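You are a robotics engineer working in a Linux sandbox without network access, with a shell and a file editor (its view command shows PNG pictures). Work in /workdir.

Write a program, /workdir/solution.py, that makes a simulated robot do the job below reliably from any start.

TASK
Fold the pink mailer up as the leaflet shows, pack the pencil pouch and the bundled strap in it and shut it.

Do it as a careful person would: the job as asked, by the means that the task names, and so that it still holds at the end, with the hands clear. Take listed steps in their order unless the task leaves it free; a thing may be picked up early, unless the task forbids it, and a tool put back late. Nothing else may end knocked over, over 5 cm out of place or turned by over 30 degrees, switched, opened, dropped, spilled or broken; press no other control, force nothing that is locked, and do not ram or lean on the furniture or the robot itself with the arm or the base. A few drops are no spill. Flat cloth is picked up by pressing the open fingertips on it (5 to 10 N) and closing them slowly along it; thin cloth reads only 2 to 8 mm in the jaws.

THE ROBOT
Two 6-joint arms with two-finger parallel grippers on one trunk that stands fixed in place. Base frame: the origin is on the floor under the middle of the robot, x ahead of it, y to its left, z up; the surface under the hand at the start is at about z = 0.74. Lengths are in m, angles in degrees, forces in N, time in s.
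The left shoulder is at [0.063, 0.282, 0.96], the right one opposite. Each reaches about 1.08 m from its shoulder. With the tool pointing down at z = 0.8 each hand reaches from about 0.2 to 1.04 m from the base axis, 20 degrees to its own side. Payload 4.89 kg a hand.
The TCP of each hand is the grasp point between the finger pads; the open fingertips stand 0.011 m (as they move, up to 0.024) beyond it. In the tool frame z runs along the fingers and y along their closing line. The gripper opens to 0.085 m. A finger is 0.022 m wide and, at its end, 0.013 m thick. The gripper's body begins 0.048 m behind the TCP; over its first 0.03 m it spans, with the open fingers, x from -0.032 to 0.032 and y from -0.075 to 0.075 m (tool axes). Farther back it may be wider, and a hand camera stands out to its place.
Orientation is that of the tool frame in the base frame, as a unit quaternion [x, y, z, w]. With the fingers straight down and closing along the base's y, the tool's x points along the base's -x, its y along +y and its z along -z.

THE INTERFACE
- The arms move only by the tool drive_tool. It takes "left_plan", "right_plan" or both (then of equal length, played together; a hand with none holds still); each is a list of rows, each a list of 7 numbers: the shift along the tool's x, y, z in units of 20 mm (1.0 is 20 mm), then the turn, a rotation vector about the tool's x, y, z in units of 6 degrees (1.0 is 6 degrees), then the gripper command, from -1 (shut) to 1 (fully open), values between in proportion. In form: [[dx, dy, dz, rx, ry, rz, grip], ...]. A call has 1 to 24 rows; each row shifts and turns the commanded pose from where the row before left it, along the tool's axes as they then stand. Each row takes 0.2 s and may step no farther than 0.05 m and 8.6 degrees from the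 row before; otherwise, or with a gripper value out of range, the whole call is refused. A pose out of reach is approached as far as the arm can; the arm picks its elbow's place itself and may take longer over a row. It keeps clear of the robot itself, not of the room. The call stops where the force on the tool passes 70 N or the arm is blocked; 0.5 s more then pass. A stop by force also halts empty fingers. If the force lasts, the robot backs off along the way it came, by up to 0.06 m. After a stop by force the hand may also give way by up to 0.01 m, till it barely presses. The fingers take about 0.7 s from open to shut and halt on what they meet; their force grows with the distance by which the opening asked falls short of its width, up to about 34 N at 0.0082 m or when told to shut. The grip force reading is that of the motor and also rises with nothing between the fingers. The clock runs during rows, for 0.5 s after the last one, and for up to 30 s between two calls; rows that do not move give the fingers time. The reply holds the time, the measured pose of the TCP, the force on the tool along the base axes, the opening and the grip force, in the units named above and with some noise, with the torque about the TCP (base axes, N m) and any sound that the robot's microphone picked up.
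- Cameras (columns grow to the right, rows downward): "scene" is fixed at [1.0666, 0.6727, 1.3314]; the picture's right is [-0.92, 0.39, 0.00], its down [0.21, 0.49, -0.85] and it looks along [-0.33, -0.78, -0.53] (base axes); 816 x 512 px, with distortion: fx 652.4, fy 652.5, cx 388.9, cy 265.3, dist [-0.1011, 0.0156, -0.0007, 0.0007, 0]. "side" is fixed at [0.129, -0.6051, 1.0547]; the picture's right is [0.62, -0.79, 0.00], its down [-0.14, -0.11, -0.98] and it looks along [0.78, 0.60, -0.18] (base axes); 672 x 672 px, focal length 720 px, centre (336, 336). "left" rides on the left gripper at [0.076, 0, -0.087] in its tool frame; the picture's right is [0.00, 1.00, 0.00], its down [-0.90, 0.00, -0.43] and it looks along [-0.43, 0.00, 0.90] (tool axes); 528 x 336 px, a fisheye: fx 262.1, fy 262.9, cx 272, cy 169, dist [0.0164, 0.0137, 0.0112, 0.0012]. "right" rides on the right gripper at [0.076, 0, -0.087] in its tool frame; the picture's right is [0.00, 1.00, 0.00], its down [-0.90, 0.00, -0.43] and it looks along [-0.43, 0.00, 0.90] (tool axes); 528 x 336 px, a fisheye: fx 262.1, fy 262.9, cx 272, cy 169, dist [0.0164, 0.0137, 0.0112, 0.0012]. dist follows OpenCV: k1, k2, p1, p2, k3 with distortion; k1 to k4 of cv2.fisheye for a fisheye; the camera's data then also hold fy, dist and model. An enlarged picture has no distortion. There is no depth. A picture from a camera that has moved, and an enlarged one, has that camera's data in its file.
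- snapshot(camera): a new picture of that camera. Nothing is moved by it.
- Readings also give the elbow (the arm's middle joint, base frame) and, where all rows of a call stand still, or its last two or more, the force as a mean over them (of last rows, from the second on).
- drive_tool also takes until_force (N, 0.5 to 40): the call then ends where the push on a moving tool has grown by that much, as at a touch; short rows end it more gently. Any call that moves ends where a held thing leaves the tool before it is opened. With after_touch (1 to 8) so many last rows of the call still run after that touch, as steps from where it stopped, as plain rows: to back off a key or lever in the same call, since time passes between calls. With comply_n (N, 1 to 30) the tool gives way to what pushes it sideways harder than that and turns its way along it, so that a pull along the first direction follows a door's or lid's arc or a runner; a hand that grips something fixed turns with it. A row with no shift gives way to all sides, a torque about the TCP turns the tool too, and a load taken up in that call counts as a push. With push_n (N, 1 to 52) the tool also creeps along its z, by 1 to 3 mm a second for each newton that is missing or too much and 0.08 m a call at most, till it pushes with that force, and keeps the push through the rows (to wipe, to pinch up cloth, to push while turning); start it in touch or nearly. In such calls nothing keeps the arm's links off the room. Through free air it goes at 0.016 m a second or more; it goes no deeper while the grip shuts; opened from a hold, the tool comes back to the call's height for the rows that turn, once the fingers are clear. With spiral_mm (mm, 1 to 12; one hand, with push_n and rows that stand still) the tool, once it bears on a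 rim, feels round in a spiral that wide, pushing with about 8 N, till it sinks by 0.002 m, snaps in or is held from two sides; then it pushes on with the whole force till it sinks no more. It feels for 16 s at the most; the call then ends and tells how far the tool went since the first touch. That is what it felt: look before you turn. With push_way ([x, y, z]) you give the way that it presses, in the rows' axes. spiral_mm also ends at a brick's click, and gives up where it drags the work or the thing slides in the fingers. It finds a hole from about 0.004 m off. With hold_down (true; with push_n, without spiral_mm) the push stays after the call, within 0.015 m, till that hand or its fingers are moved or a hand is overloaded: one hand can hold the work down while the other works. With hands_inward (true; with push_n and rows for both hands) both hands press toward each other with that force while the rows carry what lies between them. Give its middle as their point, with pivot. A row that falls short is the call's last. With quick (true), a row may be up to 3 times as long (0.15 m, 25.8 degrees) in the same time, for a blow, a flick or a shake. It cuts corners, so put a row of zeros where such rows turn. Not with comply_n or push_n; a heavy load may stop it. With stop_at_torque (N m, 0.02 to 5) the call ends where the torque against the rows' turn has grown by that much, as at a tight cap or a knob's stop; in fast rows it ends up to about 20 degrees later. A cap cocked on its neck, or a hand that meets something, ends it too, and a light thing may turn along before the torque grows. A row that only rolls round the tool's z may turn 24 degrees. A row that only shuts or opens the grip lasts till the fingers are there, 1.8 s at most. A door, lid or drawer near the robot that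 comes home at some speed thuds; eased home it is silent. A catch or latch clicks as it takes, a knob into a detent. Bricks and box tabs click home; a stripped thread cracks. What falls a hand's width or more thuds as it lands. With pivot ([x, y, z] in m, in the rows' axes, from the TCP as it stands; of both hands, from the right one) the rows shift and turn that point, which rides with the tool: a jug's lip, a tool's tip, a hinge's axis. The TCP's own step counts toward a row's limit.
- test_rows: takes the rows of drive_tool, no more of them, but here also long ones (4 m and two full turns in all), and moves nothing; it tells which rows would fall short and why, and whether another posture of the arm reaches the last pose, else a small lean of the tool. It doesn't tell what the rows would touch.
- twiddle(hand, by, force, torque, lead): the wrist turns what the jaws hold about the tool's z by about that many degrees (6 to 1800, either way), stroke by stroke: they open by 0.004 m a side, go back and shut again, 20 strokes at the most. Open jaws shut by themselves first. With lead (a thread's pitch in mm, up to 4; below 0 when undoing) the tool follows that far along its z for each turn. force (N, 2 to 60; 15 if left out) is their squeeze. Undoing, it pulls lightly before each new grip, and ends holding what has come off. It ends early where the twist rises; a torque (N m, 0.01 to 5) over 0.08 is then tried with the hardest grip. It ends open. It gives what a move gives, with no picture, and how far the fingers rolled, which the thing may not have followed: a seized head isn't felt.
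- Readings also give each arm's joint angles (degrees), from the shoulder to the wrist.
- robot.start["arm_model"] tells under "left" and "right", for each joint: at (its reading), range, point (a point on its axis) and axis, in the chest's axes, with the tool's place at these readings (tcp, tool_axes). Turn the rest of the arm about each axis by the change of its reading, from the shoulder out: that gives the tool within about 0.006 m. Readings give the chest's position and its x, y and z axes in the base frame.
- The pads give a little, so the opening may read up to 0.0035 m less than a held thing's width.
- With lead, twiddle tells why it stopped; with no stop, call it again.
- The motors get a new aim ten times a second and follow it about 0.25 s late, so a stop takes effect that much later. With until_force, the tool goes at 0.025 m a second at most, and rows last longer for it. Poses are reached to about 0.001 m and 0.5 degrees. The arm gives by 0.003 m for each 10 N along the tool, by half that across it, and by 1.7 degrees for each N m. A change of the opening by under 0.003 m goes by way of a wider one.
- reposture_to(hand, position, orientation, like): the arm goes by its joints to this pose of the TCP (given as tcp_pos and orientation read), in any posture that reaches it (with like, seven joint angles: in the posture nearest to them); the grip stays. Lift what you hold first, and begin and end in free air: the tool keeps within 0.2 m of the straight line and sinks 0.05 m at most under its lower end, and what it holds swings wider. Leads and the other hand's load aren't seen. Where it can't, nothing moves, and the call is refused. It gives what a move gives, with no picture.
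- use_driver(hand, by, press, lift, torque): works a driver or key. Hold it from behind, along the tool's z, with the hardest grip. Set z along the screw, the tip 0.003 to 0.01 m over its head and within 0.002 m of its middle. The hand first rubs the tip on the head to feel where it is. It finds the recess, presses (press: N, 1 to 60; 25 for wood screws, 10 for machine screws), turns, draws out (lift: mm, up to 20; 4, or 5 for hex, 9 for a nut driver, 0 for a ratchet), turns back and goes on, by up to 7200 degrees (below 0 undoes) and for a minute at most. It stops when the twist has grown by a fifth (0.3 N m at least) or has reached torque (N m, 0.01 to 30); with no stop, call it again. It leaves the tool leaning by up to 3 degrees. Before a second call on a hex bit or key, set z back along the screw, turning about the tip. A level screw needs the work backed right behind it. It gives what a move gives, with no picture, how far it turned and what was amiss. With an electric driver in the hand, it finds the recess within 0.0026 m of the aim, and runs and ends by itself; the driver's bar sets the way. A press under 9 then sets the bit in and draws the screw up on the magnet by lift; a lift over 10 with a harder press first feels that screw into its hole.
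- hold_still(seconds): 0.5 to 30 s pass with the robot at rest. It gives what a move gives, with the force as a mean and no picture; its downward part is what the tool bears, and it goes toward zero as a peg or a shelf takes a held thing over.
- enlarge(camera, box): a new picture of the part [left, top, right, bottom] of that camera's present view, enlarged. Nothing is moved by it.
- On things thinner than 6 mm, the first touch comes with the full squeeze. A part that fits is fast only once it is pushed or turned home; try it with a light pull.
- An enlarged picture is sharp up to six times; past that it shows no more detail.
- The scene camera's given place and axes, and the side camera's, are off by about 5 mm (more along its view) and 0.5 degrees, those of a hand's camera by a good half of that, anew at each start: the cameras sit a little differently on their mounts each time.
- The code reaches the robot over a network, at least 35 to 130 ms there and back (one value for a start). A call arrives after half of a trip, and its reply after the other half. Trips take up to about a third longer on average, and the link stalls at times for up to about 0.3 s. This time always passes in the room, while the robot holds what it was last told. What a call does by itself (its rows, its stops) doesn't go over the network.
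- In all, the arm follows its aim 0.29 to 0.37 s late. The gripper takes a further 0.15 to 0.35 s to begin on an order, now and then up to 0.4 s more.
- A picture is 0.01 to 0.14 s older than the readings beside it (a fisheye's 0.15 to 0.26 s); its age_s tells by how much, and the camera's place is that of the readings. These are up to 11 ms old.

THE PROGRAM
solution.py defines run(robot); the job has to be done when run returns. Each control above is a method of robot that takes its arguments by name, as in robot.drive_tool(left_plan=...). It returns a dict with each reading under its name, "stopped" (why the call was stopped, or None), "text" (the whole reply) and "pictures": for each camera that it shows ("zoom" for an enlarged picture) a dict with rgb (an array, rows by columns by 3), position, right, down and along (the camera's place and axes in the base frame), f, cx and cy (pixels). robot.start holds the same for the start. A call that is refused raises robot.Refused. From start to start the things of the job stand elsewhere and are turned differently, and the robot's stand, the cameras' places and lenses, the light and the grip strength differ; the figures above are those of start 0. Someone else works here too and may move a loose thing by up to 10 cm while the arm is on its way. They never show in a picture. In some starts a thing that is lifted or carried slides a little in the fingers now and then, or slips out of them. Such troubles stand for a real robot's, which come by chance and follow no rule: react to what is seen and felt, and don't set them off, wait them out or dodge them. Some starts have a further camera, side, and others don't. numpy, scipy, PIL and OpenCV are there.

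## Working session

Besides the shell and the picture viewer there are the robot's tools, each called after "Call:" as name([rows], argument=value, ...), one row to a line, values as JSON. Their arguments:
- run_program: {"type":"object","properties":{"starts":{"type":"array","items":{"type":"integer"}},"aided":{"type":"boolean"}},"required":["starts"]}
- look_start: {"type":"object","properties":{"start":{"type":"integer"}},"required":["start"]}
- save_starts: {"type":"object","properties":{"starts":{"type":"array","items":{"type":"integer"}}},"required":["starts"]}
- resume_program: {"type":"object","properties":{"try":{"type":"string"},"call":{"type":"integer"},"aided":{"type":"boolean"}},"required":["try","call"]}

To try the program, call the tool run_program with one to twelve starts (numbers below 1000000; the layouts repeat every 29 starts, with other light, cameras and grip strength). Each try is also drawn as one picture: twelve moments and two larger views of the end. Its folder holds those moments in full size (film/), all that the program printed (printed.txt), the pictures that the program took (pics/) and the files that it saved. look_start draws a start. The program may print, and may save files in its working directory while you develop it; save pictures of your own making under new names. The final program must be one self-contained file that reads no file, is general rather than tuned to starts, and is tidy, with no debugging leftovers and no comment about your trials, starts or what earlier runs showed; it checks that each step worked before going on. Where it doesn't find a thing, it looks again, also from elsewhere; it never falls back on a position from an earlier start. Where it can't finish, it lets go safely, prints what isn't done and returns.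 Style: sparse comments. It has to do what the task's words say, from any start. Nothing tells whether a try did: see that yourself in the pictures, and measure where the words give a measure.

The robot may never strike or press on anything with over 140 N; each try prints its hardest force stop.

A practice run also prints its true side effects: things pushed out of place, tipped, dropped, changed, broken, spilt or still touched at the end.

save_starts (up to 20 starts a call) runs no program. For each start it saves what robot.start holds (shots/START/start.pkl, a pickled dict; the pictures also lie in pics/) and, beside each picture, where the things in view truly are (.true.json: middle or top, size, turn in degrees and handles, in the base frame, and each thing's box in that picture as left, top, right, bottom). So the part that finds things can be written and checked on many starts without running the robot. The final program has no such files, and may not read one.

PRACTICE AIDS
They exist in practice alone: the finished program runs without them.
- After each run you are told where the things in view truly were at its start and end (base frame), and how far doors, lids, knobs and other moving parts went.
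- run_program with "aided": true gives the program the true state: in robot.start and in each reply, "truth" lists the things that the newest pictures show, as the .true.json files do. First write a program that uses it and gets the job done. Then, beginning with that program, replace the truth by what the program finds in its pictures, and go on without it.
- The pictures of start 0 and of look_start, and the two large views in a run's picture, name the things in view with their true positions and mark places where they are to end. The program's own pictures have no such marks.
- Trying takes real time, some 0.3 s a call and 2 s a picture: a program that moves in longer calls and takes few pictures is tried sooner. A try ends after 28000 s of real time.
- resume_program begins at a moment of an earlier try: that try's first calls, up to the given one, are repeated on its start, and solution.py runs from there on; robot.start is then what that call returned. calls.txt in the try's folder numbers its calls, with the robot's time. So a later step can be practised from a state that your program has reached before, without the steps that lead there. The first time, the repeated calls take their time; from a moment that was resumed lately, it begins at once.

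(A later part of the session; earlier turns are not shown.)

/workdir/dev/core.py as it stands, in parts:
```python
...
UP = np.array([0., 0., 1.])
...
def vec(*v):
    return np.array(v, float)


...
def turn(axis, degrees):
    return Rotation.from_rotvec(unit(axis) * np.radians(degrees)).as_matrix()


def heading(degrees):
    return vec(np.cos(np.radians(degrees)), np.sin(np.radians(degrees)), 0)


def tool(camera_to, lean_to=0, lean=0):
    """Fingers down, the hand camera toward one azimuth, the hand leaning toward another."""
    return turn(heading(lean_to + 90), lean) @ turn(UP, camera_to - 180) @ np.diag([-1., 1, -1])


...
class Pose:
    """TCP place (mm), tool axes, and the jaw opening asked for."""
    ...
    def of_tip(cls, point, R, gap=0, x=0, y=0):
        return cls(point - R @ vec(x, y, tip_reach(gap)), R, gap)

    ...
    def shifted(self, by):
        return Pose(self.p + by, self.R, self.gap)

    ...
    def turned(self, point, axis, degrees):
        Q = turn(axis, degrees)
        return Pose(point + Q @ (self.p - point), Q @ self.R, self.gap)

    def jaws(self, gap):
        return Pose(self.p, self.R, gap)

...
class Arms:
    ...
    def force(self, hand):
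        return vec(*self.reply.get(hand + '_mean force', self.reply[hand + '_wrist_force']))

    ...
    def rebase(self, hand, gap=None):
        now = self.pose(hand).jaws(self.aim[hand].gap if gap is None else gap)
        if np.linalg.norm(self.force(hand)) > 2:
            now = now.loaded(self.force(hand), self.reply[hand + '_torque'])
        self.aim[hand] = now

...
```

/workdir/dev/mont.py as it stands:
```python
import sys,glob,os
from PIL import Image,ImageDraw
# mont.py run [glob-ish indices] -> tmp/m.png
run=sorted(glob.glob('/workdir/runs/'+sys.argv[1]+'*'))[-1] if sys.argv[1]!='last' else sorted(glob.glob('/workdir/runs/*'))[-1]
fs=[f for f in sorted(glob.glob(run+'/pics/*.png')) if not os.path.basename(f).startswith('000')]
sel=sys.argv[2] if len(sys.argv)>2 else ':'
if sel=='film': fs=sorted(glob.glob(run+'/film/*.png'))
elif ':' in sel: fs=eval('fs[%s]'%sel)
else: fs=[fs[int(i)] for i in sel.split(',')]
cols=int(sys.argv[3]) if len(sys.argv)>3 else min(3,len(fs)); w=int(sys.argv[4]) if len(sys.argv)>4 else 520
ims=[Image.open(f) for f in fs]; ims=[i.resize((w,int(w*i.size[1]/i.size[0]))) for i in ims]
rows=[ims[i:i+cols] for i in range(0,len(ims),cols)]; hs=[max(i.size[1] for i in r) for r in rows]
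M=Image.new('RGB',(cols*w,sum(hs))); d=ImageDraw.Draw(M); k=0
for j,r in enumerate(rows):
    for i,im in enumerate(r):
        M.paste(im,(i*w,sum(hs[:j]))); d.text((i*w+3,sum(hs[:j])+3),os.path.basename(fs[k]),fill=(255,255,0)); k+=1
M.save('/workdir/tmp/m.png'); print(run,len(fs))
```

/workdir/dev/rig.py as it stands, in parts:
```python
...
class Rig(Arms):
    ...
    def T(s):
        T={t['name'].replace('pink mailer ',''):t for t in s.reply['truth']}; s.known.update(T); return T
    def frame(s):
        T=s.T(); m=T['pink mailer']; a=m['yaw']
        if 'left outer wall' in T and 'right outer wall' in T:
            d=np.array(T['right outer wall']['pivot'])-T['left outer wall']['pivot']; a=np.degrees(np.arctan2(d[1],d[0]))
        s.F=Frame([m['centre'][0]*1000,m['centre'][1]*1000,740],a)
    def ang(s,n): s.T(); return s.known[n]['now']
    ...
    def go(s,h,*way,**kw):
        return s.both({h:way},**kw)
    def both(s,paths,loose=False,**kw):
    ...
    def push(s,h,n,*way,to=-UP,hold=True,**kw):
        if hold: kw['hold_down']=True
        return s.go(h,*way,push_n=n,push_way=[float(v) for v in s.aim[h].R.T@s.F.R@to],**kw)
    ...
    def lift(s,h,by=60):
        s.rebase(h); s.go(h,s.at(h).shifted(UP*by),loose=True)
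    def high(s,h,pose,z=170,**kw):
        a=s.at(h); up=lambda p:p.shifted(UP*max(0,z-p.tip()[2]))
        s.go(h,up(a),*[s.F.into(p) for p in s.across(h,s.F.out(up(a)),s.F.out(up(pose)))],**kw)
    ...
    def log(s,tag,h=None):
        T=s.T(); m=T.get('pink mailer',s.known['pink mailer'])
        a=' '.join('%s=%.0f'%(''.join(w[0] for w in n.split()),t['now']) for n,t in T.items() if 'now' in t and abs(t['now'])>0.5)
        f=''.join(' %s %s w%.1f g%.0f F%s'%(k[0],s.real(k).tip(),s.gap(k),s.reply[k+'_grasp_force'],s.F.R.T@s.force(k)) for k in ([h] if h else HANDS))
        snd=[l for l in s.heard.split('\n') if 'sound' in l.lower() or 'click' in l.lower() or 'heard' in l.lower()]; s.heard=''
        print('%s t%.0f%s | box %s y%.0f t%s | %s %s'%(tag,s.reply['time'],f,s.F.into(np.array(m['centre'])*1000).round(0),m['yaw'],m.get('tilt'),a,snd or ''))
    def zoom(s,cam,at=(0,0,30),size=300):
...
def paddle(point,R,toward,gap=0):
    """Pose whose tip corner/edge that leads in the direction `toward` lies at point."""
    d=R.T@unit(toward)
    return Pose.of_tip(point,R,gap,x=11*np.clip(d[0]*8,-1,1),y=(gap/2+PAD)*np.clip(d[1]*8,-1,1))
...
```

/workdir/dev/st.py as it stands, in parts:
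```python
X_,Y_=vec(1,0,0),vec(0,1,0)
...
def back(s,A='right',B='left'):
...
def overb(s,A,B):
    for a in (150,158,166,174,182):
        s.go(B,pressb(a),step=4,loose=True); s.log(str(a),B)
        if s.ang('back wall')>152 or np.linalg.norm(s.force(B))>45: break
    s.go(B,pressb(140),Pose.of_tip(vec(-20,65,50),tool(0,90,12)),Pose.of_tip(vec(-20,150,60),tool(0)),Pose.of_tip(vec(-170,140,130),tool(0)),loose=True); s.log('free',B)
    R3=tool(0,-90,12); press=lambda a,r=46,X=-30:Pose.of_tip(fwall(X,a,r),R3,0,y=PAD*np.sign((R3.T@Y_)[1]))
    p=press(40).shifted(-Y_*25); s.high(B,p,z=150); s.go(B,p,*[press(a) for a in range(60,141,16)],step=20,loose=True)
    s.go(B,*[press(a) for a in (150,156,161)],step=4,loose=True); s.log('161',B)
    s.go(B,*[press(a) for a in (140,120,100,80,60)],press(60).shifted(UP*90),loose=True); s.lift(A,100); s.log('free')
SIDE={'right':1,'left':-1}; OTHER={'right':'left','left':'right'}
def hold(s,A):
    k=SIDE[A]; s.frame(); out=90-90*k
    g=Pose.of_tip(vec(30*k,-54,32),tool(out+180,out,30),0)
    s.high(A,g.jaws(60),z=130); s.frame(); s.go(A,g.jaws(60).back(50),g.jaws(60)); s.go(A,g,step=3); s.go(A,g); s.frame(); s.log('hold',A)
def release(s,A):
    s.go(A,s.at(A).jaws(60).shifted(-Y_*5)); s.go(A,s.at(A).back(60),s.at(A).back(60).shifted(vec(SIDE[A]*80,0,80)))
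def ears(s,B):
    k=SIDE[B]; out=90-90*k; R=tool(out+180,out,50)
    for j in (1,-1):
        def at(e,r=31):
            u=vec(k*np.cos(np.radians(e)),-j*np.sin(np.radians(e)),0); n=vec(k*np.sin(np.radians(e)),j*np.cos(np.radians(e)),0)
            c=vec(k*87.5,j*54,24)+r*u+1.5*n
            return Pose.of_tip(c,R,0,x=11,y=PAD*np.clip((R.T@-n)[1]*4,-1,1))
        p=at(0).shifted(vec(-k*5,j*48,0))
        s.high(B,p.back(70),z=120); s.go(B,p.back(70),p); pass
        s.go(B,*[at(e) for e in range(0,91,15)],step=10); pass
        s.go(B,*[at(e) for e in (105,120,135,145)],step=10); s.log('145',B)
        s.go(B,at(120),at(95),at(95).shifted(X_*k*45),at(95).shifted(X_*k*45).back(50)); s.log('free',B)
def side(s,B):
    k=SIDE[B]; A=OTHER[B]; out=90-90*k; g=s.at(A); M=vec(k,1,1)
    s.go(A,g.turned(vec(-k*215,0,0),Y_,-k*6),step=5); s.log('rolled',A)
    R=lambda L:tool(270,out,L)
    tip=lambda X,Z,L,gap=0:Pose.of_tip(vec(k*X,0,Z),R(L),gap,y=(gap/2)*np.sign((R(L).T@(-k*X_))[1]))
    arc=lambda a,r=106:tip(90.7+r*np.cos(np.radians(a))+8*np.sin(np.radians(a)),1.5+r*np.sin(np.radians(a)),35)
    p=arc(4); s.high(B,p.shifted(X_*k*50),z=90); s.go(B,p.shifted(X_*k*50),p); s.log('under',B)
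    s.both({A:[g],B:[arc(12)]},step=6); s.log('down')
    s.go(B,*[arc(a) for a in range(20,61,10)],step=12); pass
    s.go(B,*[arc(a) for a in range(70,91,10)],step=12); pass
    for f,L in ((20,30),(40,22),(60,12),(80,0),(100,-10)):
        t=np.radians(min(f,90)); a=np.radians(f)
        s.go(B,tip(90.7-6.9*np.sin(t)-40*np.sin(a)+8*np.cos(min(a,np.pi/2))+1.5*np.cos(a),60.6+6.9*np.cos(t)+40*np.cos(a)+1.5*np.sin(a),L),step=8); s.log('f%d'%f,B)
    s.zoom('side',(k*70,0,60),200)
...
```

Call:
resume_program(try="033_start3", call=95, aided=true)

```text
start 3: the program ran to its end; ended at 213 s after 9 calls; force stops 0; side effects: order box front is still touched; picture: runs/034_start3/film.png
truly, at the start (base frame, m): pink mailer middle [0.749, 0.101, 0.741], turned -94.0 degrees; pencil pouch middle [0.968, 0.3, 0.749], turned -123.0 degrees; pink mailer inside top [0.753, 0.101, 0.743], turned -94.0 degrees; bundled strap middle [0.779, -0.179, 0.748], turned -32.0 degrees; pink mailer left front ear middle [0.674, 0.217, 0.741], turned to -0.0 degrees (shut 90.0, open 0.0); pivot pin middle [0.715, -0.27, 0.763], turned -90.0 degrees; pink mailer right inner wall middle [0.737, -0.084, 0.741], turned to 0.0 degrees (shut 90.0, open 0.0); pink mailer right front ear middle [0.66, -0.005, 0.741], turned to -0.0 degrees (shut 90.0, open 0.0); pink mailer right wall top middle [0.739, -0.052, 0.741], turned to 0.0 degrees (shut 90.0, open 0.0); pink mailer left inner wall middle [0.76, 0.286, 0.741], turned to 0.0 degrees (shut 90.0, open 0.0); ball grip middle [0.715, -0.355, 0.758], turned -90.0 degrees; pink mailer left wall top middle [0.758, 0.254, 0.741], turned to 0.0 degrees (shut 90.0, open 0.0); return spring middle [0.785, -0.27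, 0.755], turned -90.0 degrees; pink mailer left outer wall middle [0.756, 0.221, 0.741], turned to -0.0 degrees (shut 90.0, open 0.0); pink mailer right outer wall middle [0.741, -0.019, 0.741], turned to -0.0 degrees (shut 90.0, open 0.0); pink mailer front wall middle [0.666, 0.106, 0.741], turned to 0.0 degrees (shut 90.0, open 0.0)
truly, at the end (base frame, m): pink mailer middle [0.671, 0.055, 0.742], turned -93.0 degrees; pencil pouch middle [0.968, 0.3, 0.749], turned -123.0 degrees; pink mailer inside top [0.675, 0.055, 0.744], turned -93.0 degrees; bundled strap middle [0.779, -0.179, 0.748], turned -32.0 degrees; pink mailer right inner wall middle [0.665, -0.046, 0.806], turned to 70.0 degrees (shut 90.0, open 0.0); pink mailer front wall middle [0.617, 0.058, 0.772], turned to 89.7 degrees (shut 90.0, open 0.0); pink mailer right wall top middle [0.664, -0.073, 0.793], turned to 39.0 degrees (shut 90.0, open 0.0); pink mailer right lid wing middle [0.737, -0.049, 0.854], turned to -1.2 degrees (shut 90.0, open 0.0); pink mailer left front ear middle [0.621, 0.169, 0.77], turned to -4.0 degrees (shut 90.0, open 0.0); pink mailer right back ear middle [0.701, -0.038, 0.775], turned to 79.5 degrees (shut 90.0, open 0.0); pink mailer right front ear middle [0.636, -0.032, 0.772], turned to 86.1 degrees (shut 90.0, open 0.0); pink mailer right outer wall middle [0.665, -0.055, 0.766], turned to 50.6 degrees (shut 90.0, open 0.0); pink mailer left outer wall middle [0.677, 0.175, 0.742], turned to 0.9 degrees (shut 90.0, open 0.0); pink mailer lid middle [0.741, 0.052, 0.853], turned to 0.1 degrees (shut 90.0, open 0.0); pink mailer back wall middle [0.729, 0.052, 0.772], turned to 81.4 degrees (shut 90.0, open 0.0); pink mailer left wall top middle [0.679, 0.208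, 0.742], turned to 1.0 degrees (shut 90.0, open 0.0)
truly, parts that move: pink mailer left front ear turns from 90 (shut) to 0 (open) degrees: -0 at the start, -16.2 to -0 on the way, -4 at the end; pink mailer right inner wall turns from 90 (shut) to 0 (open) degrees: 0 at the start, 0 to 119.1 on the way, 70 at the end; pink mailer right front ear turns from 90 (shut) to 0 (open) degrees: -0 at the start, -16.4 to 146.3 on the way, 86.1 at the end; pink mailer right wall top turns from 90 (shut) to 0 (open) degrees: 0 at the start, -0.2 to 72.7 on the way, 39 at the end; pink mailer left inner wall turns from 90 (shut) to 0 (open) degrees: 0 at the start, 0 to 0 on the way, -0 at the end; pink mailer left wall top turns from 90 (shut) to 0 (open) degrees: 0 at the start, 0 to 1.1 on the way, 1 at the end; pink mailer left outer wall turns from 90 (shut) to 0 (open) degrees: -0 at the start, -0 to 2.9 on the way, 0.9 at the end; pink mailer right outer wall turns from 90 (shut) to 0 (open) degrees: -0 at the start, -2.9 to 90.5 on the way, 50.6 at the end
start t202 r [87.3  1.9 18.5] w9.0 g24 F[-1.   0.8  3.2] | box [0. 0. 2.] y-93 t0 | riw=119 row=90 rwt=61 rfe=90 rbe=90 fw=90 lfe=-4 rlw=-1 bw=80 low=1 lwt=1 
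push10 t204 r [87.4  2.  18.4] w9.0 g24 F[ 0.6 -2.1  9.3] | box [-0.  1.  2.] y-93 t0 | riw=119 row=90 rwt=61 rfe=90 rbe=90 fw=90 lfe=-4 rlw=-1 bw=81 low=1 lwt=1 

push18 t206 r [87.3  2.  18.3] w9.0 g24 F[ 1.9 -4.  17.3] | box [-0.  1.  2.] y-93 t0 | riw=119 row=90 rwt=61 rfe=90 rbe=90 fw=90 lfe=-4 rlw=-1 bw=81 low=1 lwt=1 

push26 t208 r [87.3  2.2 18.3] w9.0 g24 F[ 3.  -6.1 24.7] | box [-0.  1.  2.] y-93 t0 | riw=118 row=90 rwt=61 rfe=90 rbe=90 fw=90 lfe=-4 rlw=-1 bw=81 low=1 lwt=1 

push35 t209 r [87.1  2.6 17.8] w9.0 g24 F[ 4.  -6.8 32.8] | box [0. 0. 2.] y-93 t0 | riw=116 row=90 rwt=64 rfe=90 rbe=90 fw=90 lfe=-4 rlw=-1 bw=81 low=1 lwt=1 

open t211 r [86.8  2.1  4.7] w50.4 g0 F[ 0.6 -1.8 10.1] | box [-0.  1.  2.] y-93 t0 | row=88 riw=100 rfe=89 rbe=89 rwt=56 fw=89 lfe=-4 bw=81 low=1 rlw=-1 lwt=1 lbe=-23 
up t213 r [89.   2.7 84.6] w50.4 g0 F[-0.1  0.2  0.2] | box [-0.  1.  2.] y-93 t1 | riw=70 fw=90 rwt=39 rlw=-1 lfe=-4 rbe=80 rfe=86 row=51 low=1 bw=81 lwt=1 lbe=-23
```

```bash
cd /workdir; python3 dev/mont.py last 1: 2 560
```

```text
/workdir/runs/034_start3 2
```

View /workdir/tmp/m.png

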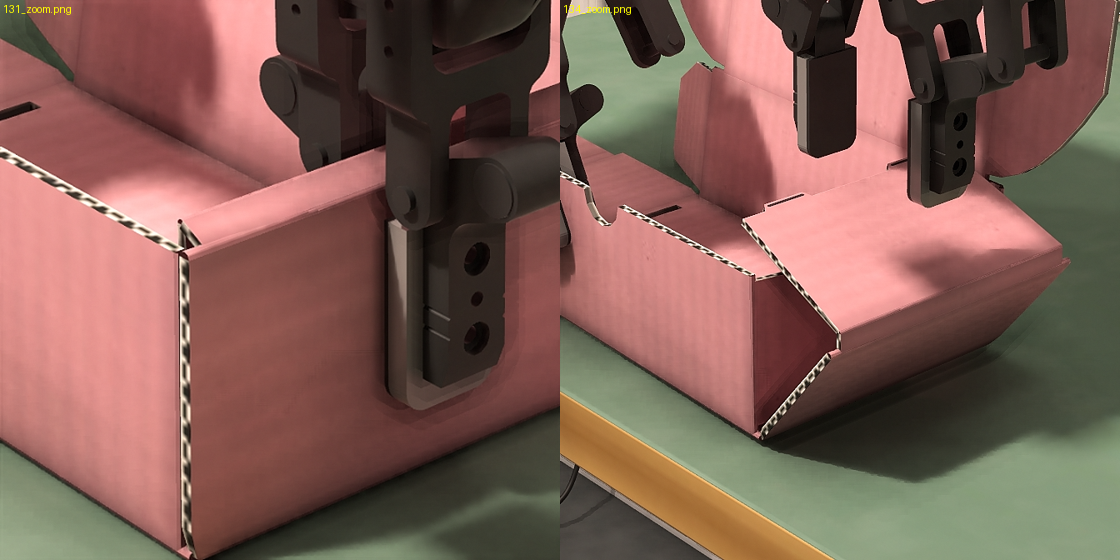

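```bash
cd /workdir
sed -n 76,87p runs/033_start3/calls.txt | tr '\n' ';'; cat > dev/x3.py <<'E'

def run(robot):
    s=Rig(robot); B='right'; k=1; out=0; R=lambda L:tool(270,out,L); s.log('start',B)
    tip=lambda X,Z,L,gap=0:Pose.of_tip(vec(k*X,0,Z),R(L),gap,y=(gap/2)*np.sign((R(L).T@(-k*X_))[1]))
    s.go(B,tip(50,66,0),tip(76,66,0),step=6,loose=True); s.log('slid',B)
    for n in (8,16,28):
        s.push(B,n,*[s.at(B)]*5); s.log('push%d'%n,B)
    s.zoom('side',(87,0,50),150); s.rebase(B)
    s.go(B,tip(76,66,0),tip(45,63,-12),step=6,loose=True); s.log('back',B)
    s.go(B,*[tip(45,60,-12,w) for w in (0,8,16,24,32,40,48,56,62)]); s.log('open',B)
    for f,L in ((110,-6),(125,0),(140,0),(155,0),(165,0),(172,0),(178,0)):
        X,Z=83.8-41*np.sin(np.radians(f))+1.5*np.cos(np.radians(f)),60.6+41*np.cos(np.radians(f))-max(0,f-155)*.4
        s.go(B,tip(X,Z,L,92-X+(6 if f<120 else 0)),step=4,loose=True); s.log('f%d'%f,B)
    s.zoom('side',(87,0,50),150)
    s.go(B,s.at(B).jaws(50),loose=True); s.log('open',B); s.go(B,s.at(B).shifted(UP*80),loose=True); s.log('up',B); s.zoom('side',(70,0,40),200)
E
cat dev/core.py dev/rig.py dev/st.py dev/x3.py > solution.py
```

```text
76 175.9 s drive_tool;77 178.0 s drive_tool;78 179.5 s drive_tool;79 181.1 s drive_tool;80 182.6 s drive_tool;81 184.1 s drive_tool;82 185.6 s drive_tool;83 185.8 s snapshot;84 185.9 s enlarge;85 188.7 s drive_tool;86 188.8 s enlarge;87 191.3 s drive_tool;
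```

Call:
resume_program(try="033_start3", call=82, aided=true)

```text
start 3: the program ran to its end; ended at 219 s after 20 calls; force stops 0; side effects: order box front is still touched; picture: runs/035_start3/film.png
truly, at the start (base frame, m): pink mailer middle [0.749, 0.101, 0.741], turned -94.0 degrees; pencil pouch middle [0.968, 0.3, 0.749], turned -123.0 degrees; pink mailer inside top [0.753, 0.101, 0.743], turned -94.0 degrees; bundled strap middle [0.779, -0.179, 0.748], turned -32.0 degrees; pink mailer left front ear middle [0.674, 0.217, 0.741], turned to -0.0 degrees (shut 90.0, open 0.0); pivot pin middle [0.715, -0.27, 0.763], turned -90.0 degrees; pink mailer right inner wall middle [0.737, -0.084, 0.741], turned to 0.0 degrees (shut 90.0, open 0.0); pink mailer right front ear middle [0.66, -0.005, 0.741], turned to -0.0 degrees (shut 90.0, open 0.0); pink mailer right wall top middle [0.739, -0.052, 0.741], turned to 0.0 degrees (shut 90.0, open 0.0); pink mailer left inner wall middle [0.76, 0.286, 0.741], turned to 0.0 degrees (shut 90.0, open 0.0); ball grip middle [0.715, -0.355, 0.758], turned -90.0 degrees; pink mailer left wall top middle [0.758, 0.254, 0.741], turned to 0.0 degrees (shut 90.0, open 0.0); return spring middle [0.785, -0.27, 0.755], turned -90.0 degrees; pink mailer left outer wall middle [0.756, 0.221, 0.741], turned to -0.0 degrees (shut 90.0, open 0.0); pink mailer right outer wall middle [0.741, -0.019, 0.741], turned to -0.0 degrees (shut 90.0, open 0.0); pink mailer front wall middle [0.666, 0.106, 0.741], turned to 0.0 degrees (shut 90.0, open 0.0)
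truly, at the end (base frame, m): pink mailer middle [0.671, 0.057, 0.742], turned -93.0 degrees; pencil pouch middle [0.968, 0.3, 0.749], turned -123.0 degrees; pink mailer inside top [0.675, 0.056, 0.743], turned -93.0 degrees; bundled strap middle [0.779, -0.179, 0.748], turned -32.0 degrees; pink mailer front wall middle [0.617, 0.059, 0.771], turned to 89.4 degrees (shut 90.0, open 0.0); pink mailer right inner wall middle [0.666, -0.057, 0.817], turned to 35.8 degrees (shut 90.0, open 0.0); pink mailer right lid wing middle [0.729, -0.048, 0.853], turned to -1.2 degrees (shut 90.0, open 0.0); pink mailer left front ear middle [0.621, 0.17, 0.771], turned to -4.0 degrees (shut 90.0, open 0.0); pink mailer right wall top middle [0.665, -0.073, 0.79], turned to 39.7 degrees (shut 90.0, open 0.0); pink mailer right front ear middle [0.636, -0.031, 0.77], turned to 85.7 degrees (shut 90.0, open 0.0); pink mailer right back ear middle [0.699, -0.035, 0.771], turned to 82.8 degrees (shut 90.0, open 0.0); pink mailer right outer wall middle [0.666, -0.054, 0.764], turned to 49.0 degrees (shut 90.0, open 0.0); pink mailer lid middle [0.733, 0.053, 0.853], turned to 0.3 degrees (shut 90.0, open 0.0); pink mailer left outer wall middle [0.677, 0.177, 0.743], turned to 0.7 degrees (shut 90.0, open 0.0); pink mailer back wall middle [0.727, 0.054, 0.771], turned to 86.0 degrees (shut 90.0, open 0.0); pink mailer tuck flap middle [0.738, 0.053, 0.931], turned to 1.2 degrees (shut 90.0, open 0.0)
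truly, parts that move: pink mailer left front ear turns from 90 (shut) to 0 (open) degrees: -0 at the start, -16.2 to -0 on the way, -4 at the end; pink mailer right inner wall turns from 90 (shut) to 0 (open) degrees: 0 at the start, 0 to 74 on the way, 35.8 at the end; pink mailer right front ear turns from 90 (shut) to 0 (open) degrees: -0 at the start, -16.4 to 146.3 on the way, 85.7 at the end; pink mailer right wall top turns from 90 (shut) to 0 (open) degrees: 0 at the start, -0.2 to 72.2 on the way, 39.7 at the end; pink mailer left inner wall turns from 90 (shut) to 0 (open) degrees: 0 at the start, 0 to 0 on the way, -0 at the end; pink mailer left wall top turns from 90 (shut) to 0 (open) degrees: 0 at the start, 0 to 1.1 on the way, 1 at the end; pink mailer left outer wall turns from 90 (shut) to 0 (open) degrees: -0 at the start, -0 to 2.9 on the way, 0.7 at the end; pink mailer right outer wall turns from 90 (shut) to 0 (open) degrees: -0 at the start, -2.9 to 90.5 on the way, 49 at the end
1 low=1 lwt=1 
slid t188 r [74.6 -0.5 65.7] w0.0 g19 F[-2.2  0.3  3.7] | box [1. 0. 2.] y-93 t0 | riw=32 rwt=72 fw=90 row=72 rfe=88 rbe=84 lfe=-4 rlw=-1 low=1 bw=77 lwt=1 
push8 t190 r [74.5 -0.5 64.6] w0.0 g14 F[-1.2 -0.9  6.5] | box [1. 0. 2.] y-93 t0 | riw=36 rwt=69 fw=90 row=72 rfe=88 rbe=84 lfe=-4 rlw=-1 low=1 bw=77 lwt=1 
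push16 t192 r [74.2 -0.6 63.1] w0.0 g14 F[-1.8 -3.2 13.6] | box [1. 0. 2.] y-93 t0 | riw=48 rwt=61 fw=90 row=73 rfe=88 rbe=84 lfe=-4 rlw=-1 low=1 bw=77 lwt=1 
push28 t193 r [73.1 -0.3 60.7] w0.0 g14 F[-2.8 -3.6 24.2] | box [1. 0. 2.] y-93 t0 | riw=74 rwt=41 fw=90 row=76 rfe=88 rbe=86 lfe=-4 rlw=-1 bw=78 low=1 lwt=1 
back t197 r [46.7  0.1 58.7] w0.0 g19 F[3.6 1.9 2.3] | box [1. 0. 2.] y-93 t1 | riw=52 fw=89 rwt=58 row=80 lfe=-4 rbe=87 rfe=89 bw=80 rlw=-1 low=1 lwt=1 lbe=-23 
  ! off right 6.1 [ 1.4 -0.6  0.7] 
open t199 r [77.1 -0.8 60.6] w62.1 g0 F[0.5 1.4 0.7] | box [1. 0. 2.] y-93 t1 | riw=50 fw=89 rfe=84 rbe=75 row=41 rwt=54 lfe=-4 rlw=-1 bw=80 low=1 lwt=1 lbe=-23 
f110 t202 r [72.  -0.4 55.9] w55.9 g5 F[ 3.4 -3.1 13.7] | box [0. 0. 2.] y-93 t0 | riw=56 fw=90 rfe=85 rbe=83 row=42 rwt=62 lfe=-4 rlw=-1 bw=79 low=1 lwt=1 lbe=-23 
  (lost)
f125 t207 r [70.7 -0.1 39.2] w49.9 g1 F[ 0.9 -0.5  3.7] | box [0. 0. 2.] y-93 t0 | riw=52 rwt=64 row=65 rbe=118 rfe=88 fw=90 lfe=-4 rlw=-1 bw=86 low=1 lwt=1 lbe=-23 
f140 t209 r [72.8 -0.  34.8] w46.8 g6 F[-3.3 -1.5  8.9] | box [0. 0. 2.] y-93 t0 | riw=56 row=64 rwt=60 rfe=87 rbe=115 fw=90 lfe=-4 rlw=-1 bw=86 low=1 lwt=1 lbe=-23 
f155 t210 r [77.5  0.4 29.3] w49.1 g5 F[-2.5 -0.4  8.3] | box [1. 0. 2.] y-93 t0 | riw=62 row=61 rfe=87 rbe=104 rwt=56 fw=90 lfe=-4 rlw=-1 bw=86 low=1 lwt=1 lbe=-23 
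f165 t212 r [81.6  0.2 22. ] w50.9 g2 F[-0.3 -1.1  6.2] | box [1. 0. 2.] y-93 t0 | riw=60 row=57 rfe=87 rbe=91 rwt=58 fw=90 lfe=-4 rlw=-1 bw=86 low=1 lwt=1 lbe=-23 
f172 t213 r [83.1  0.5 20.8] w53.6 g3 F[-1.2 -2.7  9.3] | box [0. 0. 2.] y-93 t0 | riw=60 row=54 rfe=86 rbe=84 rwt=59 fw=90 lfe=-4 rlw=-1 bw=86 low=1 lwt=1 lbe=-23 
f178 t214 r [84.7  0.5 20.6] w51.5 g2 F[-5.1 -2.6 15. ] | box [1. 0. 2.] y-93 t0 | riw=60 row=54 rfe=86 rbe=84 rwt=59 fw=90 lfe=-4 rlw=-1 bw=87 low=1 lwt=1 lbe=-23 
open t217 r [85.   0.4 24.6] w59.7 g2 F[ 1.6 -0.2  4.2] | box [0. 0. 2.] y-93 t0 | riw=58 row=48 rfe=87 rbe=94 rwt=62 fw=90 lfe=-4 rlw=-1 bw=86 low=1 lwt=1 lbe=-23 
up t219 r [87.2 -1.6 94.2] w50.4 g0 F[ 0.3 -0.8 -0.3] | box [0. 0. 2.] y-93 t0 | fw=89 riw=36 rlw=-1 lfe=-4 rwt=40 rfe=86 rbe=83 row=49 low=1 bw=86 tf=1 lwt=1
```

```bash
cd /workdir; python3 dev/mont.py last 1: 3 450
```

```text
/workdir/runs/035_start3 3
```

View /workdir/tmp/m.png

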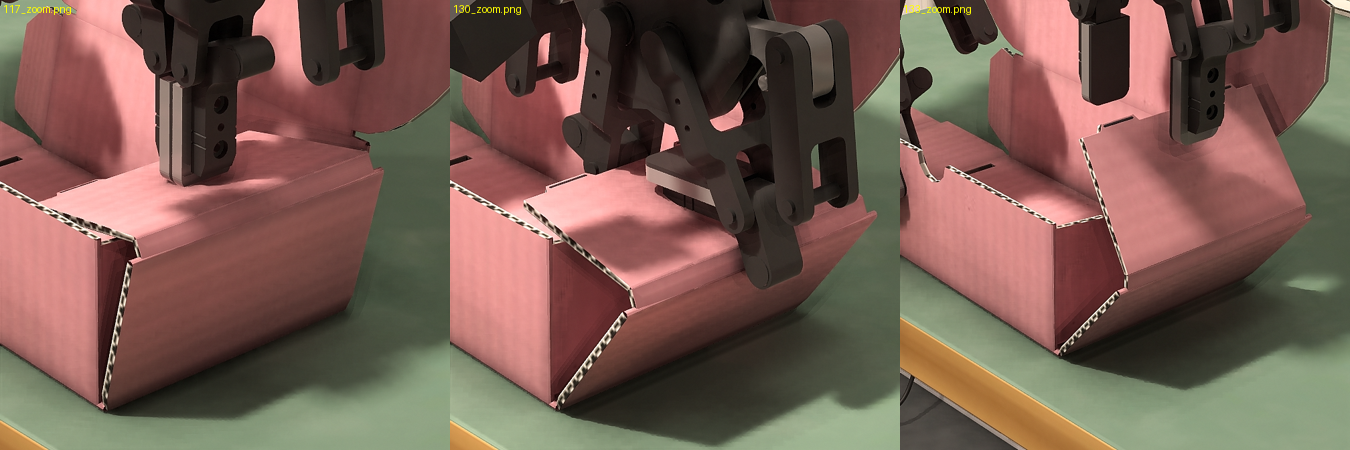

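```bash
cd /workdir
python3 - <<'E'
s=open('dev/st.py').read()
a=s.index("    R3=tool(0,-90,12)"); b=s.index("SIDE={")
s=s[:a]+"    s.lift(A,100); s.log('free')\n"+s[b:]
s=s.replace("for a in (150,158,166,174,182):\n        s.go(B,pressb(a),step=4,loose=True); s.log(str(a),B)\n        if s.ang('back wall')>152 or np.linalg.norm(s.force(B))>45: break","s.go(B,*[pressb(a) for a in (150,158,166,174,180)],step=4,loose=True); s.log('over',B)")
s=s.replace("def at(e,r=31):","def at(e,r=31 if j>0 else 27):").replace("p=at(0).shifted(vec(-k*5,j*48,0))","p=at(0).shifted(vec(-k*5,48,0) if j>0 else vec(0,-22,0))").replace("s.log('145',B)","pass")
s=s[:s.index('def side(')]
s+='''def clasp(s,A):
    k=SIDE[A]; g=Pose.of_tip(vec(k*87.5,9,16),tool(270,270,25),0)
    w=g.shifted(X_*k*7).jaws(50)
    s.high(A,w.back(70),z=120); s.go(A,w.back(70),w); s.go(A,g,step=2); s.go(A,g); s.log('clasp',A)
    s.go(A,g.shifted(vec(0,-2,-9)),step=2,loose=True); s.log('pressed',A); s.zoom('scene',(k*87,0,30),150)
def side(s,B):
    k=SIDE[B]; A=OTHER[B]; out=90-90*k; g=s.at(A)
    s.go(A,g.turned(vec(-k*215,0,0),Y_,-k*6),step=5); s.log('rolled',A)
    R=lambda L:tool(270,out,L)
    tip=lambda X,Z,L,gap=0:Pose.of_tip(vec(k*X,-5,Z),R(L),gap,y=(gap/2)*np.sign((R(L).T@(-k*X_))[1]))
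    arc=lambda a,r=106:tip(90.7+r*np.cos(np.radians(a))+8*np.sin(np.radians(a)),1.5+r*np.sin(np.radians(a)),35)
    p=arc(4); s.high(B,p.shifted(X_*k*50),z=90); s.go(B,p.shifted(X_*k*50),p)
    s.both({A:[g],B:[arc(12)]},step=6,loose=True)
    s.go(B,*[arc(a) for a in range(20,91,10)],step=12); s.log('90',B)
    for f,L in ((20,30),(40,22),(60,12),(80,0),(95,-10)):
        t=np.radians(min(f,90)); a=np.radians(f)
        s.go(B,tip(90.7-6.9*np.sin(t)-40*np.sin(a)+8*np.cos(min(a,np.pi/2))+1.5*np.cos(a),60.6+6.9*np.cos(t)+40*np.cos(a)+1.5*np.sin(a),L),step=8)
        if f>50: s.log('f%d'%f,B)
def roll(s,B):
    k=SIDE[B]; out=90-90*k; R=lambda L:tool(270,out,L)
    tip=lambda X,Z,L,gap=0:Pose.of_tip(vec(k*X,-5,Z),R(L),gap,y=(gap/2)*np.sign((R(L).T@(-k*X_))[1]))
    s.go(B,*[tip(44,59,-12,w) for w in (0,8,16,24,32,40,48,56,62)]); s.log('open',B)
    for X,Z,L,w in ((44,48,-5,55),(48,38,0,45),(56,28,0,37),(66,22,0,27),(74,19,0,19),(79,17,0,14),(82.3,13,0,10.4)):
        s.go(B,tip(X,Z,L,w),step=20,loose=True); s.log('X%d'%X,B)
    s.zoom('side',(k*87,0,50),150)
    s.go(B,s.at(B).jaws(50).shifted(UP*2),loose=True); s.log('open',B); s.go(B,s.at(B).shifted(UP*80),loose=True); s.log('up',B); s.zoom('side',(k*70,0,40),200)
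'''
open('dev/st.py','w').write(s)
E
cat > dev/x3.py <<'E'

def run(robot):
    s=Rig(robot); overb(s,'right','left')
    hold(s,'right'); ears(s,'left'); clasp(s,'left'); release(s,'right'); s.frame(); ears(s,'right'); side(s,'right'); roll(s,'right')
E
cat dev/core.py dev/rig.py dev/st.py dev/x3.py > solution.py
cat > dev/p.sh <<'E'
d=$(ls -d /workdir/runs/* | tail -1); n=$(wc -c < $d/printed.txt); if [ $n -gt 2900 ]; then head -c $((n-2800)) $d/printed.txt | cut -c1-210; fi; echo; tail -1 $d/calls.txt
E
```

```text
(no output)
```

Call:
resume_program(try="032_start3", call=45, aided=true)

```text
start 3: the program ran to its end; ended at 224 s after 60 calls; force stops 0; side effects: order box left front ear is still touched; order box left back ear is still touched; picture: runs/036_start3/film.png
truly, at the start (base frame, m): pink mailer middle [0.749, 0.101, 0.741], turned -94.0 degrees; pencil pouch middle [0.968, 0.3, 0.749], turned -123.0 degrees; pink mailer inside top [0.753, 0.101, 0.743], turned -94.0 degrees; bundled strap middle [0.779, -0.179, 0.748], turned -32.0 degrees; pink mailer left front ear middle [0.674, 0.217, 0.741], turned to -0.0 degrees (shut 90.0, open 0.0); pivot pin middle [0.715, -0.27, 0.763], turned -90.0 degrees; pink mailer right inner wall middle [0.737, -0.084, 0.741], turned to 0.0 degrees (shut 90.0, open 0.0); pink mailer right front ear middle [0.66, -0.005, 0.741], turned to -0.0 degrees (shut 90.0, open 0.0); pink mailer right wall top middle [0.739, -0.052, 0.741], turned to 0.0 degrees (shut 90.0, open 0.0); pink mailer left inner wall middle [0.76, 0.286, 0.741], turned to 0.0 degrees (shut 90.0, open 0.0); ball grip middle [0.715, -0.355, 0.758], turned -90.0 degrees; pink mailer left wall top middle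 [0.758, 0.254, 0.741], turned to 0.0 degrees (shut 90.0, open 0.0); return spring middle [0.785, -0.27, 0.755], turned -90.0 degrees; pink mailer left outer wall middle [0.756, 0.221, 0.741], turned to -0.0 degrees (shut 90.0, open 0.0); pink mailer right outer wall middle [0.741, -0.019, 0.741], turned to -0.0 degrees (shut 90.0, open 0.0); pink mailer front wall middle [0.666, 0.106, 0.741], turned to 0.0 degrees (shut 90.0, open 0.0)
truly, at the end (base frame, m): pink mailer middle [0.664, 0.054, 0.741], turned -90.0 degrees; pencil pouch middle [0.968, 0.3, 0.749], turned -123.0 degrees; pink mailer inside top [0.668, 0.054, 0.743], turned -90.0 degrees; bundled strap middle [0.779, -0.179, 0.748], turned -32.0 degrees; pink mailer left front ear middle [0.635, 0.142, 0.769], turned to 89.5 degrees (shut 90.0, open 0.0); pink mailer left back ear middle [0.696, 0.142, 0.771], turned to 89.5 degrees (shut 90.0, open 0.0); pink mailer left outer wall middle [0.664, 0.175, 0.742], turned to 0.9 degrees (shut 90.0, open 0.0); pink mailer right lid wing middle [0.725, -0.047, 0.853], turned to -1.1 degrees (shut 90.0, open 0.0); pink mailer left wall top middle [0.664, 0.207, 0.742], turned to 0.8 degrees (shut 90.0, open 0.0); pink mailer right front ear middle [0.635, -0.035, 0.769], turned to 86.1 degrees (shut 90.0, open 0.0); pink mailer right back ear middle [0.697, -0.04, 0.771], turned to 73.8 degrees (shut 90.0, open 0.0); pink mailer front wall middle [0.611, 0.054, 0.771], turned to 92.5 degrees (shut 90.0, open 0.0); pink mailer left inner wall middle [0.664, 0.24, 0.744], turned to 0.6 degrees (shut 90.0, open 0.0); pink mailer left lid wing middle [0.724, 0.155, 0.853], turned to 1.2 degrees (shut 90.0, open 0.0); pink mailer back wall middle [0.72, 0.054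, 0.771], turned to 86.4 degrees (shut 90.0, open 0.0); pink mailer lid middle [0.725, 0.054, 0.853], turned to 0.3 degrees (shut 90.0, open 0.0)
truly, parts that move: pink mailer left front ear turns from 90 (shut) to 0 (open) degrees: -0 at the start, -0.8 to 152.9 on the way, 89.5 at the end; pink mailer right inner wall turns from 90 (shut) to 0 (open) degrees: 0 at the start, -0.9 to 12.4 on the way, -0.9 at the end; pink mailer right front ear turns from 90 (shut) to 0 (open) degrees: -0 at the start, -0.7 to 149.8 on the way, 86.1 at the end; pink mailer right wall top turns from 90 (shut) to 0 (open) degrees: 0 at the start, 0 to 21 on the way, 21 at the end; pink mailer left inner wall turns from 90 (shut) to 0 (open) degrees: 0 at the start, 0 to 0.6 on the way, 0.6 at the end; pink mailer left wall top turns from 90 (shut) to 0 (open) degrees: 0 at the start, 0 to 0.8 on the way, 0.8 at the end; pink mailer left outer wall turns from 90 (shut) to 0 (open) degrees: -0 at the start, -0 to 2.4 on the way, 0.9 at the end; pink mailer right outer wall turns from 90 (shut) to 0 (open) degrees: -0 at the start, -0.5 to 8.2 on the way, -0 at the end
  1.] y-90 t0 | lfe=90 lbe=90 rwt=1 fw=92 llw=1 bw=86 rbe=74 
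free t187 r [176.7 -25.   47.9] w0.0 g20 F[ 0.2 -0.   0.1] | box [-2.  0.  1.] y-90 t0 | lfe=91 lbe=91 rwt=1 fw=92 llw=1 bw=86 rfe=93 
rolled t188 l [-90.4   7.6  20.1] w2.9 g20 F[ 1.  -0.8 -0.3] | box [-3.  0. 19.] y-90 t5 | lfe=91 lbe=91 low=1 rwt=1 fw=92 llw=1 bw=86 rfe=77 
90 t199 r [ 98.3  -5.3 106.7] w0.0 g20 F[0.4 0.6 0.3] | box [0. 1. 2.] y-90 t0 | lfe=89 lbe=89 low=1 rlw=-1 lwt=1 fw=92 liw=1 rfe=77 rbe=74 llw=1 bw=86 
f60 t204 r [55.  -5.5 85.2] w0.0 g20 F[-0.4  0.   0.1] | box [0. 1. 2.] y-90 t0 | lfe=90 lbe=90 low=1 lwt=1 rlw=-1 rfe=77 rbe=74 fw=92 liw=1 llw=1 bw=86 
f80 t206 r [45.9 -4.2 70.9] w0.0 g19 F[ 0.5 -0.2  0.1] | box [0. 1. 2.] y-90 t0 | lfe=90 lbe=90 low=1 lwt=1 rfe=77 rbe=74 rlw=-1 fw=92 bw=86 liw=1 llw=1 
f95 t207 r [44.4 -4.6 57.3] w0.0 g20 F[-0.1 -0.3  0.2] | box [0. 1. 2.] y-90 t0 | lfe=90 lbe=90 low=1 lwt=1 rfe=77 fw=92 rbe=74 bw=86 rlw=-1 liw=1 llw=1 
open t210 r [73.8 -5.1 66. ] w62.0 g0 F[ 0.5 -0.4 -1. ] | box [0. 1. 2.] y-90 t0 | lfe=90 lbe=90 low=1 rfe=77 rbe=74 lwt=1 rlw=-1 fw=92 liw=1 llw=1 
X44 t212 r [72.5 -5.5 50.3] w55.0 g0 F[-0.1  0.5 -0.2] | box [0. 1. 2.] y-90 t0 | lfe=90 lbe=90 low=1 rfe=77 rbe=74 lwt=1 rlw=-1 fw=92 liw=1 bw=86 llw=1 
X48 t213 r [70.1 -5.  38.4] w45.2 g0 F[ 0.8 -0.3  0.3] | box [0. 1. 1.] y-90 t0 | lfe=90 lbe=90 rfe=86 low=1 rbe=74 lwt=1 fw=92 rlw=-1 bw=86 rwt=21 liw=1 
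X56 t214 r [73.5 -5.2 27.8] w37.0 g0 F[1.  0.3 0.3] | box [0. 1. 2.] y-90 t0 | lfe=90 rfe=86 lbe=90 low=1 rbe=74 lwt=1 fw=92 rwt=21 rlw=-1 bw=86 liw=1 
X66 t216 r [79.7 -5.  21.8] w27.3 g0 F[-0.9  0.1 -0.6] | box [0. 1. 2.] y-90 t0 | lfe=90 rfe=86 lbe=90 rbe=74 low=1 lwt=1 rwt=21 fw=92 rlw=-1 liw=1 bw=86 
X74 t217 r [83.7 -4.8 19. ] w19.5 g0 F[0.5 0.2 0.5] | box [0. 1. 2.] y-90 t0 | lfe=90 rfe=86 lbe=90 rbe=74 low=1 lwt=1 rwt=21 fw=92 rlw=-1 liw=1 riw=-1 
X79 t218 r [85.9 -4.9 16.8] w14.3 g0 F[ 0.4 -0.8 -1. ] | box [0. 1. 2.] y-90 t0 | lfe=90 rfe=86 lbe=90 rbe=74 low=1 lwt=1 rwt=21 fw=92 rlw=-1 riw=-1 liw=1 
X82 t220 r [87.2 -4.8 13.2] w9.6 g0 F[ 0.   0.8 -0.4] | box [0. 1. 2.] y-90 t0 | rfe=86 lfe=90 lbe=90 rbe=74 low=1 lwt=1 rwt=21 riw=-1 fw=92 liw=1 rlw=-1 
open t222 r [87.3 -4.7 18.4] w50.0 g0 F[-0.1 -0.6 -0.8] | box [0. 1. 1.] y-90 t0 | rfe=86 lfe=90 lbe=90 rbe=74 low=1 lwt=1 rwt=21 fw=92 riw=-1 rlw=-1 liw=1 llw=1 
up t224 r [89.5 -4.1 99.1] w50.0 g0 F[ 0.5 -0.3  0. ] | box [0. 1. 1.] y-90 t0 | lfe=90 lbe=90 low=1 rlw=-1 lwt=1 rfe=86 rbe=74 fw=92 liw=1 llw=1 bw=86
```

```bash
cd /workdir; sh dev/p.sh; python3 dev/mont.py last 1,3,4 3 450
```

```text
over t110 l [-20.4  15.   23.3] w0.0 g14 F[-2.4  6.6 47. ] | box [-1. -4.  1.] y-90 t0 | rwt=1 bw=150 rbe=-27 rlw=-1 rfe=-1 lbe=-27 fw=70 llw=1 
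free t113 l [-169.6  139.9  128.2] w0.0 g19 F[ 1.2 -0.6  0.3] | box [-1. -3.  2.] y-90 t0 | rwt=1 rfe=-1 rbe=-11 llw=1 rlw=-1 fw=70 lbe=-11 bw=82 tf=1 
free t115 l [-169.4  140.1  127.9] w0.0 g19 F[ 0.6 -0.1 -1. ] r [132.9 -10.1  97.3] w0.0 g19 F[-0.5  0.3 -0.6] | box [-1. -3.  2.] y-90 t0 | rlw=-1 llw=1 rfe=-1 rwt=1 rbe=-11 lbe=-11 fw=70 bw=82 tf=1 
hold t127 r [ 28.8 -54.1  33.1] w2.5 g19 F[-1.8 -2.3  8.1] | box [0. 0. 1.] y-90 t0 | fw=90 rfe=-1 llw=1 bw=79 rwt=1 rbe=-11 lfe=-1 rlw=-1 lbe=-11 
free t140 l [-175.5   19.7   48. ] w0.0 g20 F[-0.2  0.1  0.4] | box [0. 0. 1.] y-90 t0 | fw=90 rfe=-1 lbe=72 lfe=-1 llw=1 bw=79 rwt=1 rbe=-11 
free t150 l [-176.5  -26.3   47.2] w0.0 g20 F[-0.4  0.   0.5] | box [1. 1. 1.] y-90 t0 | fw=90 rfe=-1 lfe=79 bw=79 lbe=72 rwt=1 rbe=-11 
clasp t159 l [-87.3   9.2  16.2] w2.9 g19

105 223.7 s enlarge
/workdir/runs/036_start3 3
```

View /workdir/tmp/m.png

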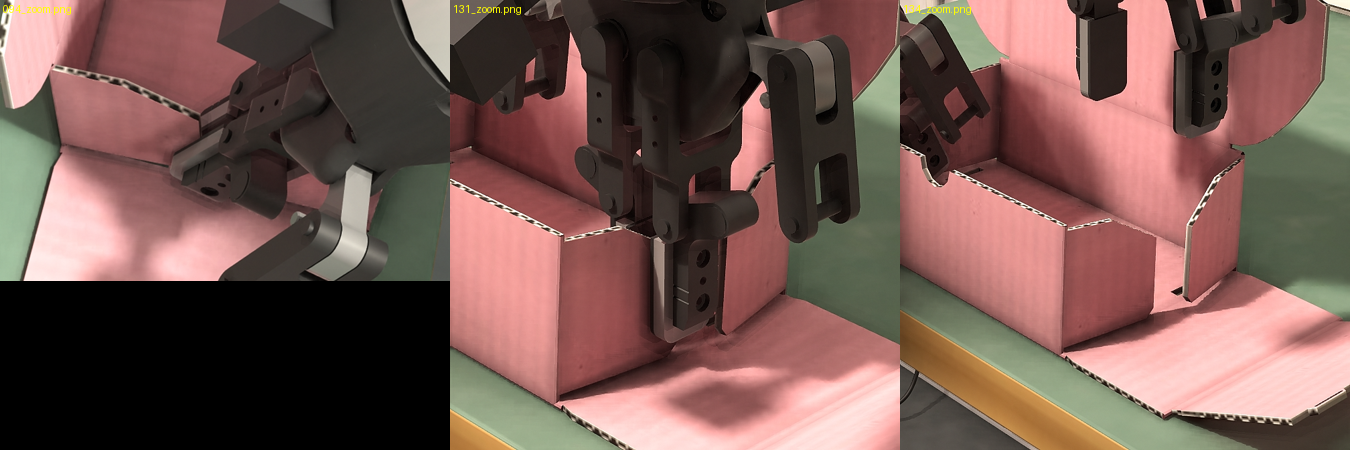

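```bash
cd /workdir; grep -E "^(clasp|pressed)" runs/036_start3/printed.txt; grep -n -E "enlarge|snapshot" runs/036_start3/calls.txt | cut -d: -f2 | tr '\n' ';'; python3 - <<'E'
s=open('dev/st.py').read()
s=s.replace("g=Pose.of_tip(vec(k*87.5,9,16),tool(270,270,25),0)","g=Pose.of_tip(vec(k*87.5,8,21),tool(270,270,25),0)").replace("g.shifted(vec(0,-2,-9))","g.shifted(vec(0,-2,-13))")
a=s.index('def side('); b=s.index('def roll(')
s=s[:a]+'''def side(s,B,pivot=215,rise=8):
    k=SIDE[B]; A=OTHER[B]; out=90-90*k; g=s.at(A)
    s.go(A,g.turned(vec(-k*pivot,0,0),Y_,-k*rise),step=5); s.log('rolled',A)
    def on(X,Z,a,L,spin):
        n=vec(-k*np.sin(np.radians(a)),0,np.cos(np.radians(a))); R=turn(heading(out+90),L)@tool(out+180+k*spin)
        return paddle(vec(k*X,-5,Z)-1.5*n,R,n)
    arc=lambda a,L,spin,r=102:on(90.7+r*np.cos(np.radians(a)),1.5+r*np.sin(np.radians(a)),a,L,spin)
    p=arc(12,55,0); s.high(B,p.shifted(X_*k*50),z=90); s.go(B,p.shifted(X_*k*50),p); s.log('under',B); s.zoom('side',(k*170,0,30),200)
    s.both({A:[g],B:[arc(24,55,0)]},step=6,loose=True); s.log('down',B)
    s.go(B,arc(35,55,0),arc(45,53,0),arc(55,48,10),arc(65,42,30),arc(75,36,50),arc(85,32,70),arc(92,30,90),step=12); s.log('90',B)
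    for f,L in ((20,28),(40,22),(60,12),(80,0),(95,-10)):
        t=np.radians(min(f,90)); a=np.radians(f)
        s.go(B,on(90.7-6.9*np.sin(t)-40*np.sin(a),60.6+6.9*np.cos(t)+40*np.cos(a),90+f,L,90),step=8)
        if f>50: s.log('f%d'%f,B)
'''+s[b:]
open('dev/st.py','w').write(s)
E
cat > dev/x3.py <<'E'

def run(robot):
    s=Rig(robot); clasp(s,'left'); release(s,'right'); s.frame(); ears(s,'right'); side(s,'right'); roll(s,'right')
E
cat dev/core.py dev/rig.py dev/st.py dev/x3.py > solution.py; sed -n 60,68p runs/036_start3/calls.txt | tr '\n' ';'
```

```text
clasp t159 l [-87.3   9.2  16.2] w2.9 g19 F[ 1.2  0.6 -1.5] | box [0. 1. 1.] y-90 t0 | lfe=90 lbe=90 fw=90 rfe=-1 bw=79 llw=1 rwt=1 
pressed t161 l [-87.4   8.3  13.3] w2.9 g19 F[-0.1  0.8 12.5] | box [0. 1. 1.] y-90 t0 | lfe=90 lbe=90 fw=91 rfe=-1 llw=1 bw=82 rwt=1 
69 161.0 s snapshot;70 161.2 s enlarge;101 220.3 s snapshot;102 220.5 s enlarge;105 223.7 s enlarge;60 143.3 s drive_tool;61 146.3 s drive_tool;62 148.0 s drive_tool;63 150.3 s drive_tool;64 154.6 s drive_tool;65 156.1 s drive_tool;66 157.8 s drive_tool;67 159.0 s drive_tool;68 160.9 s drive_tool;
```

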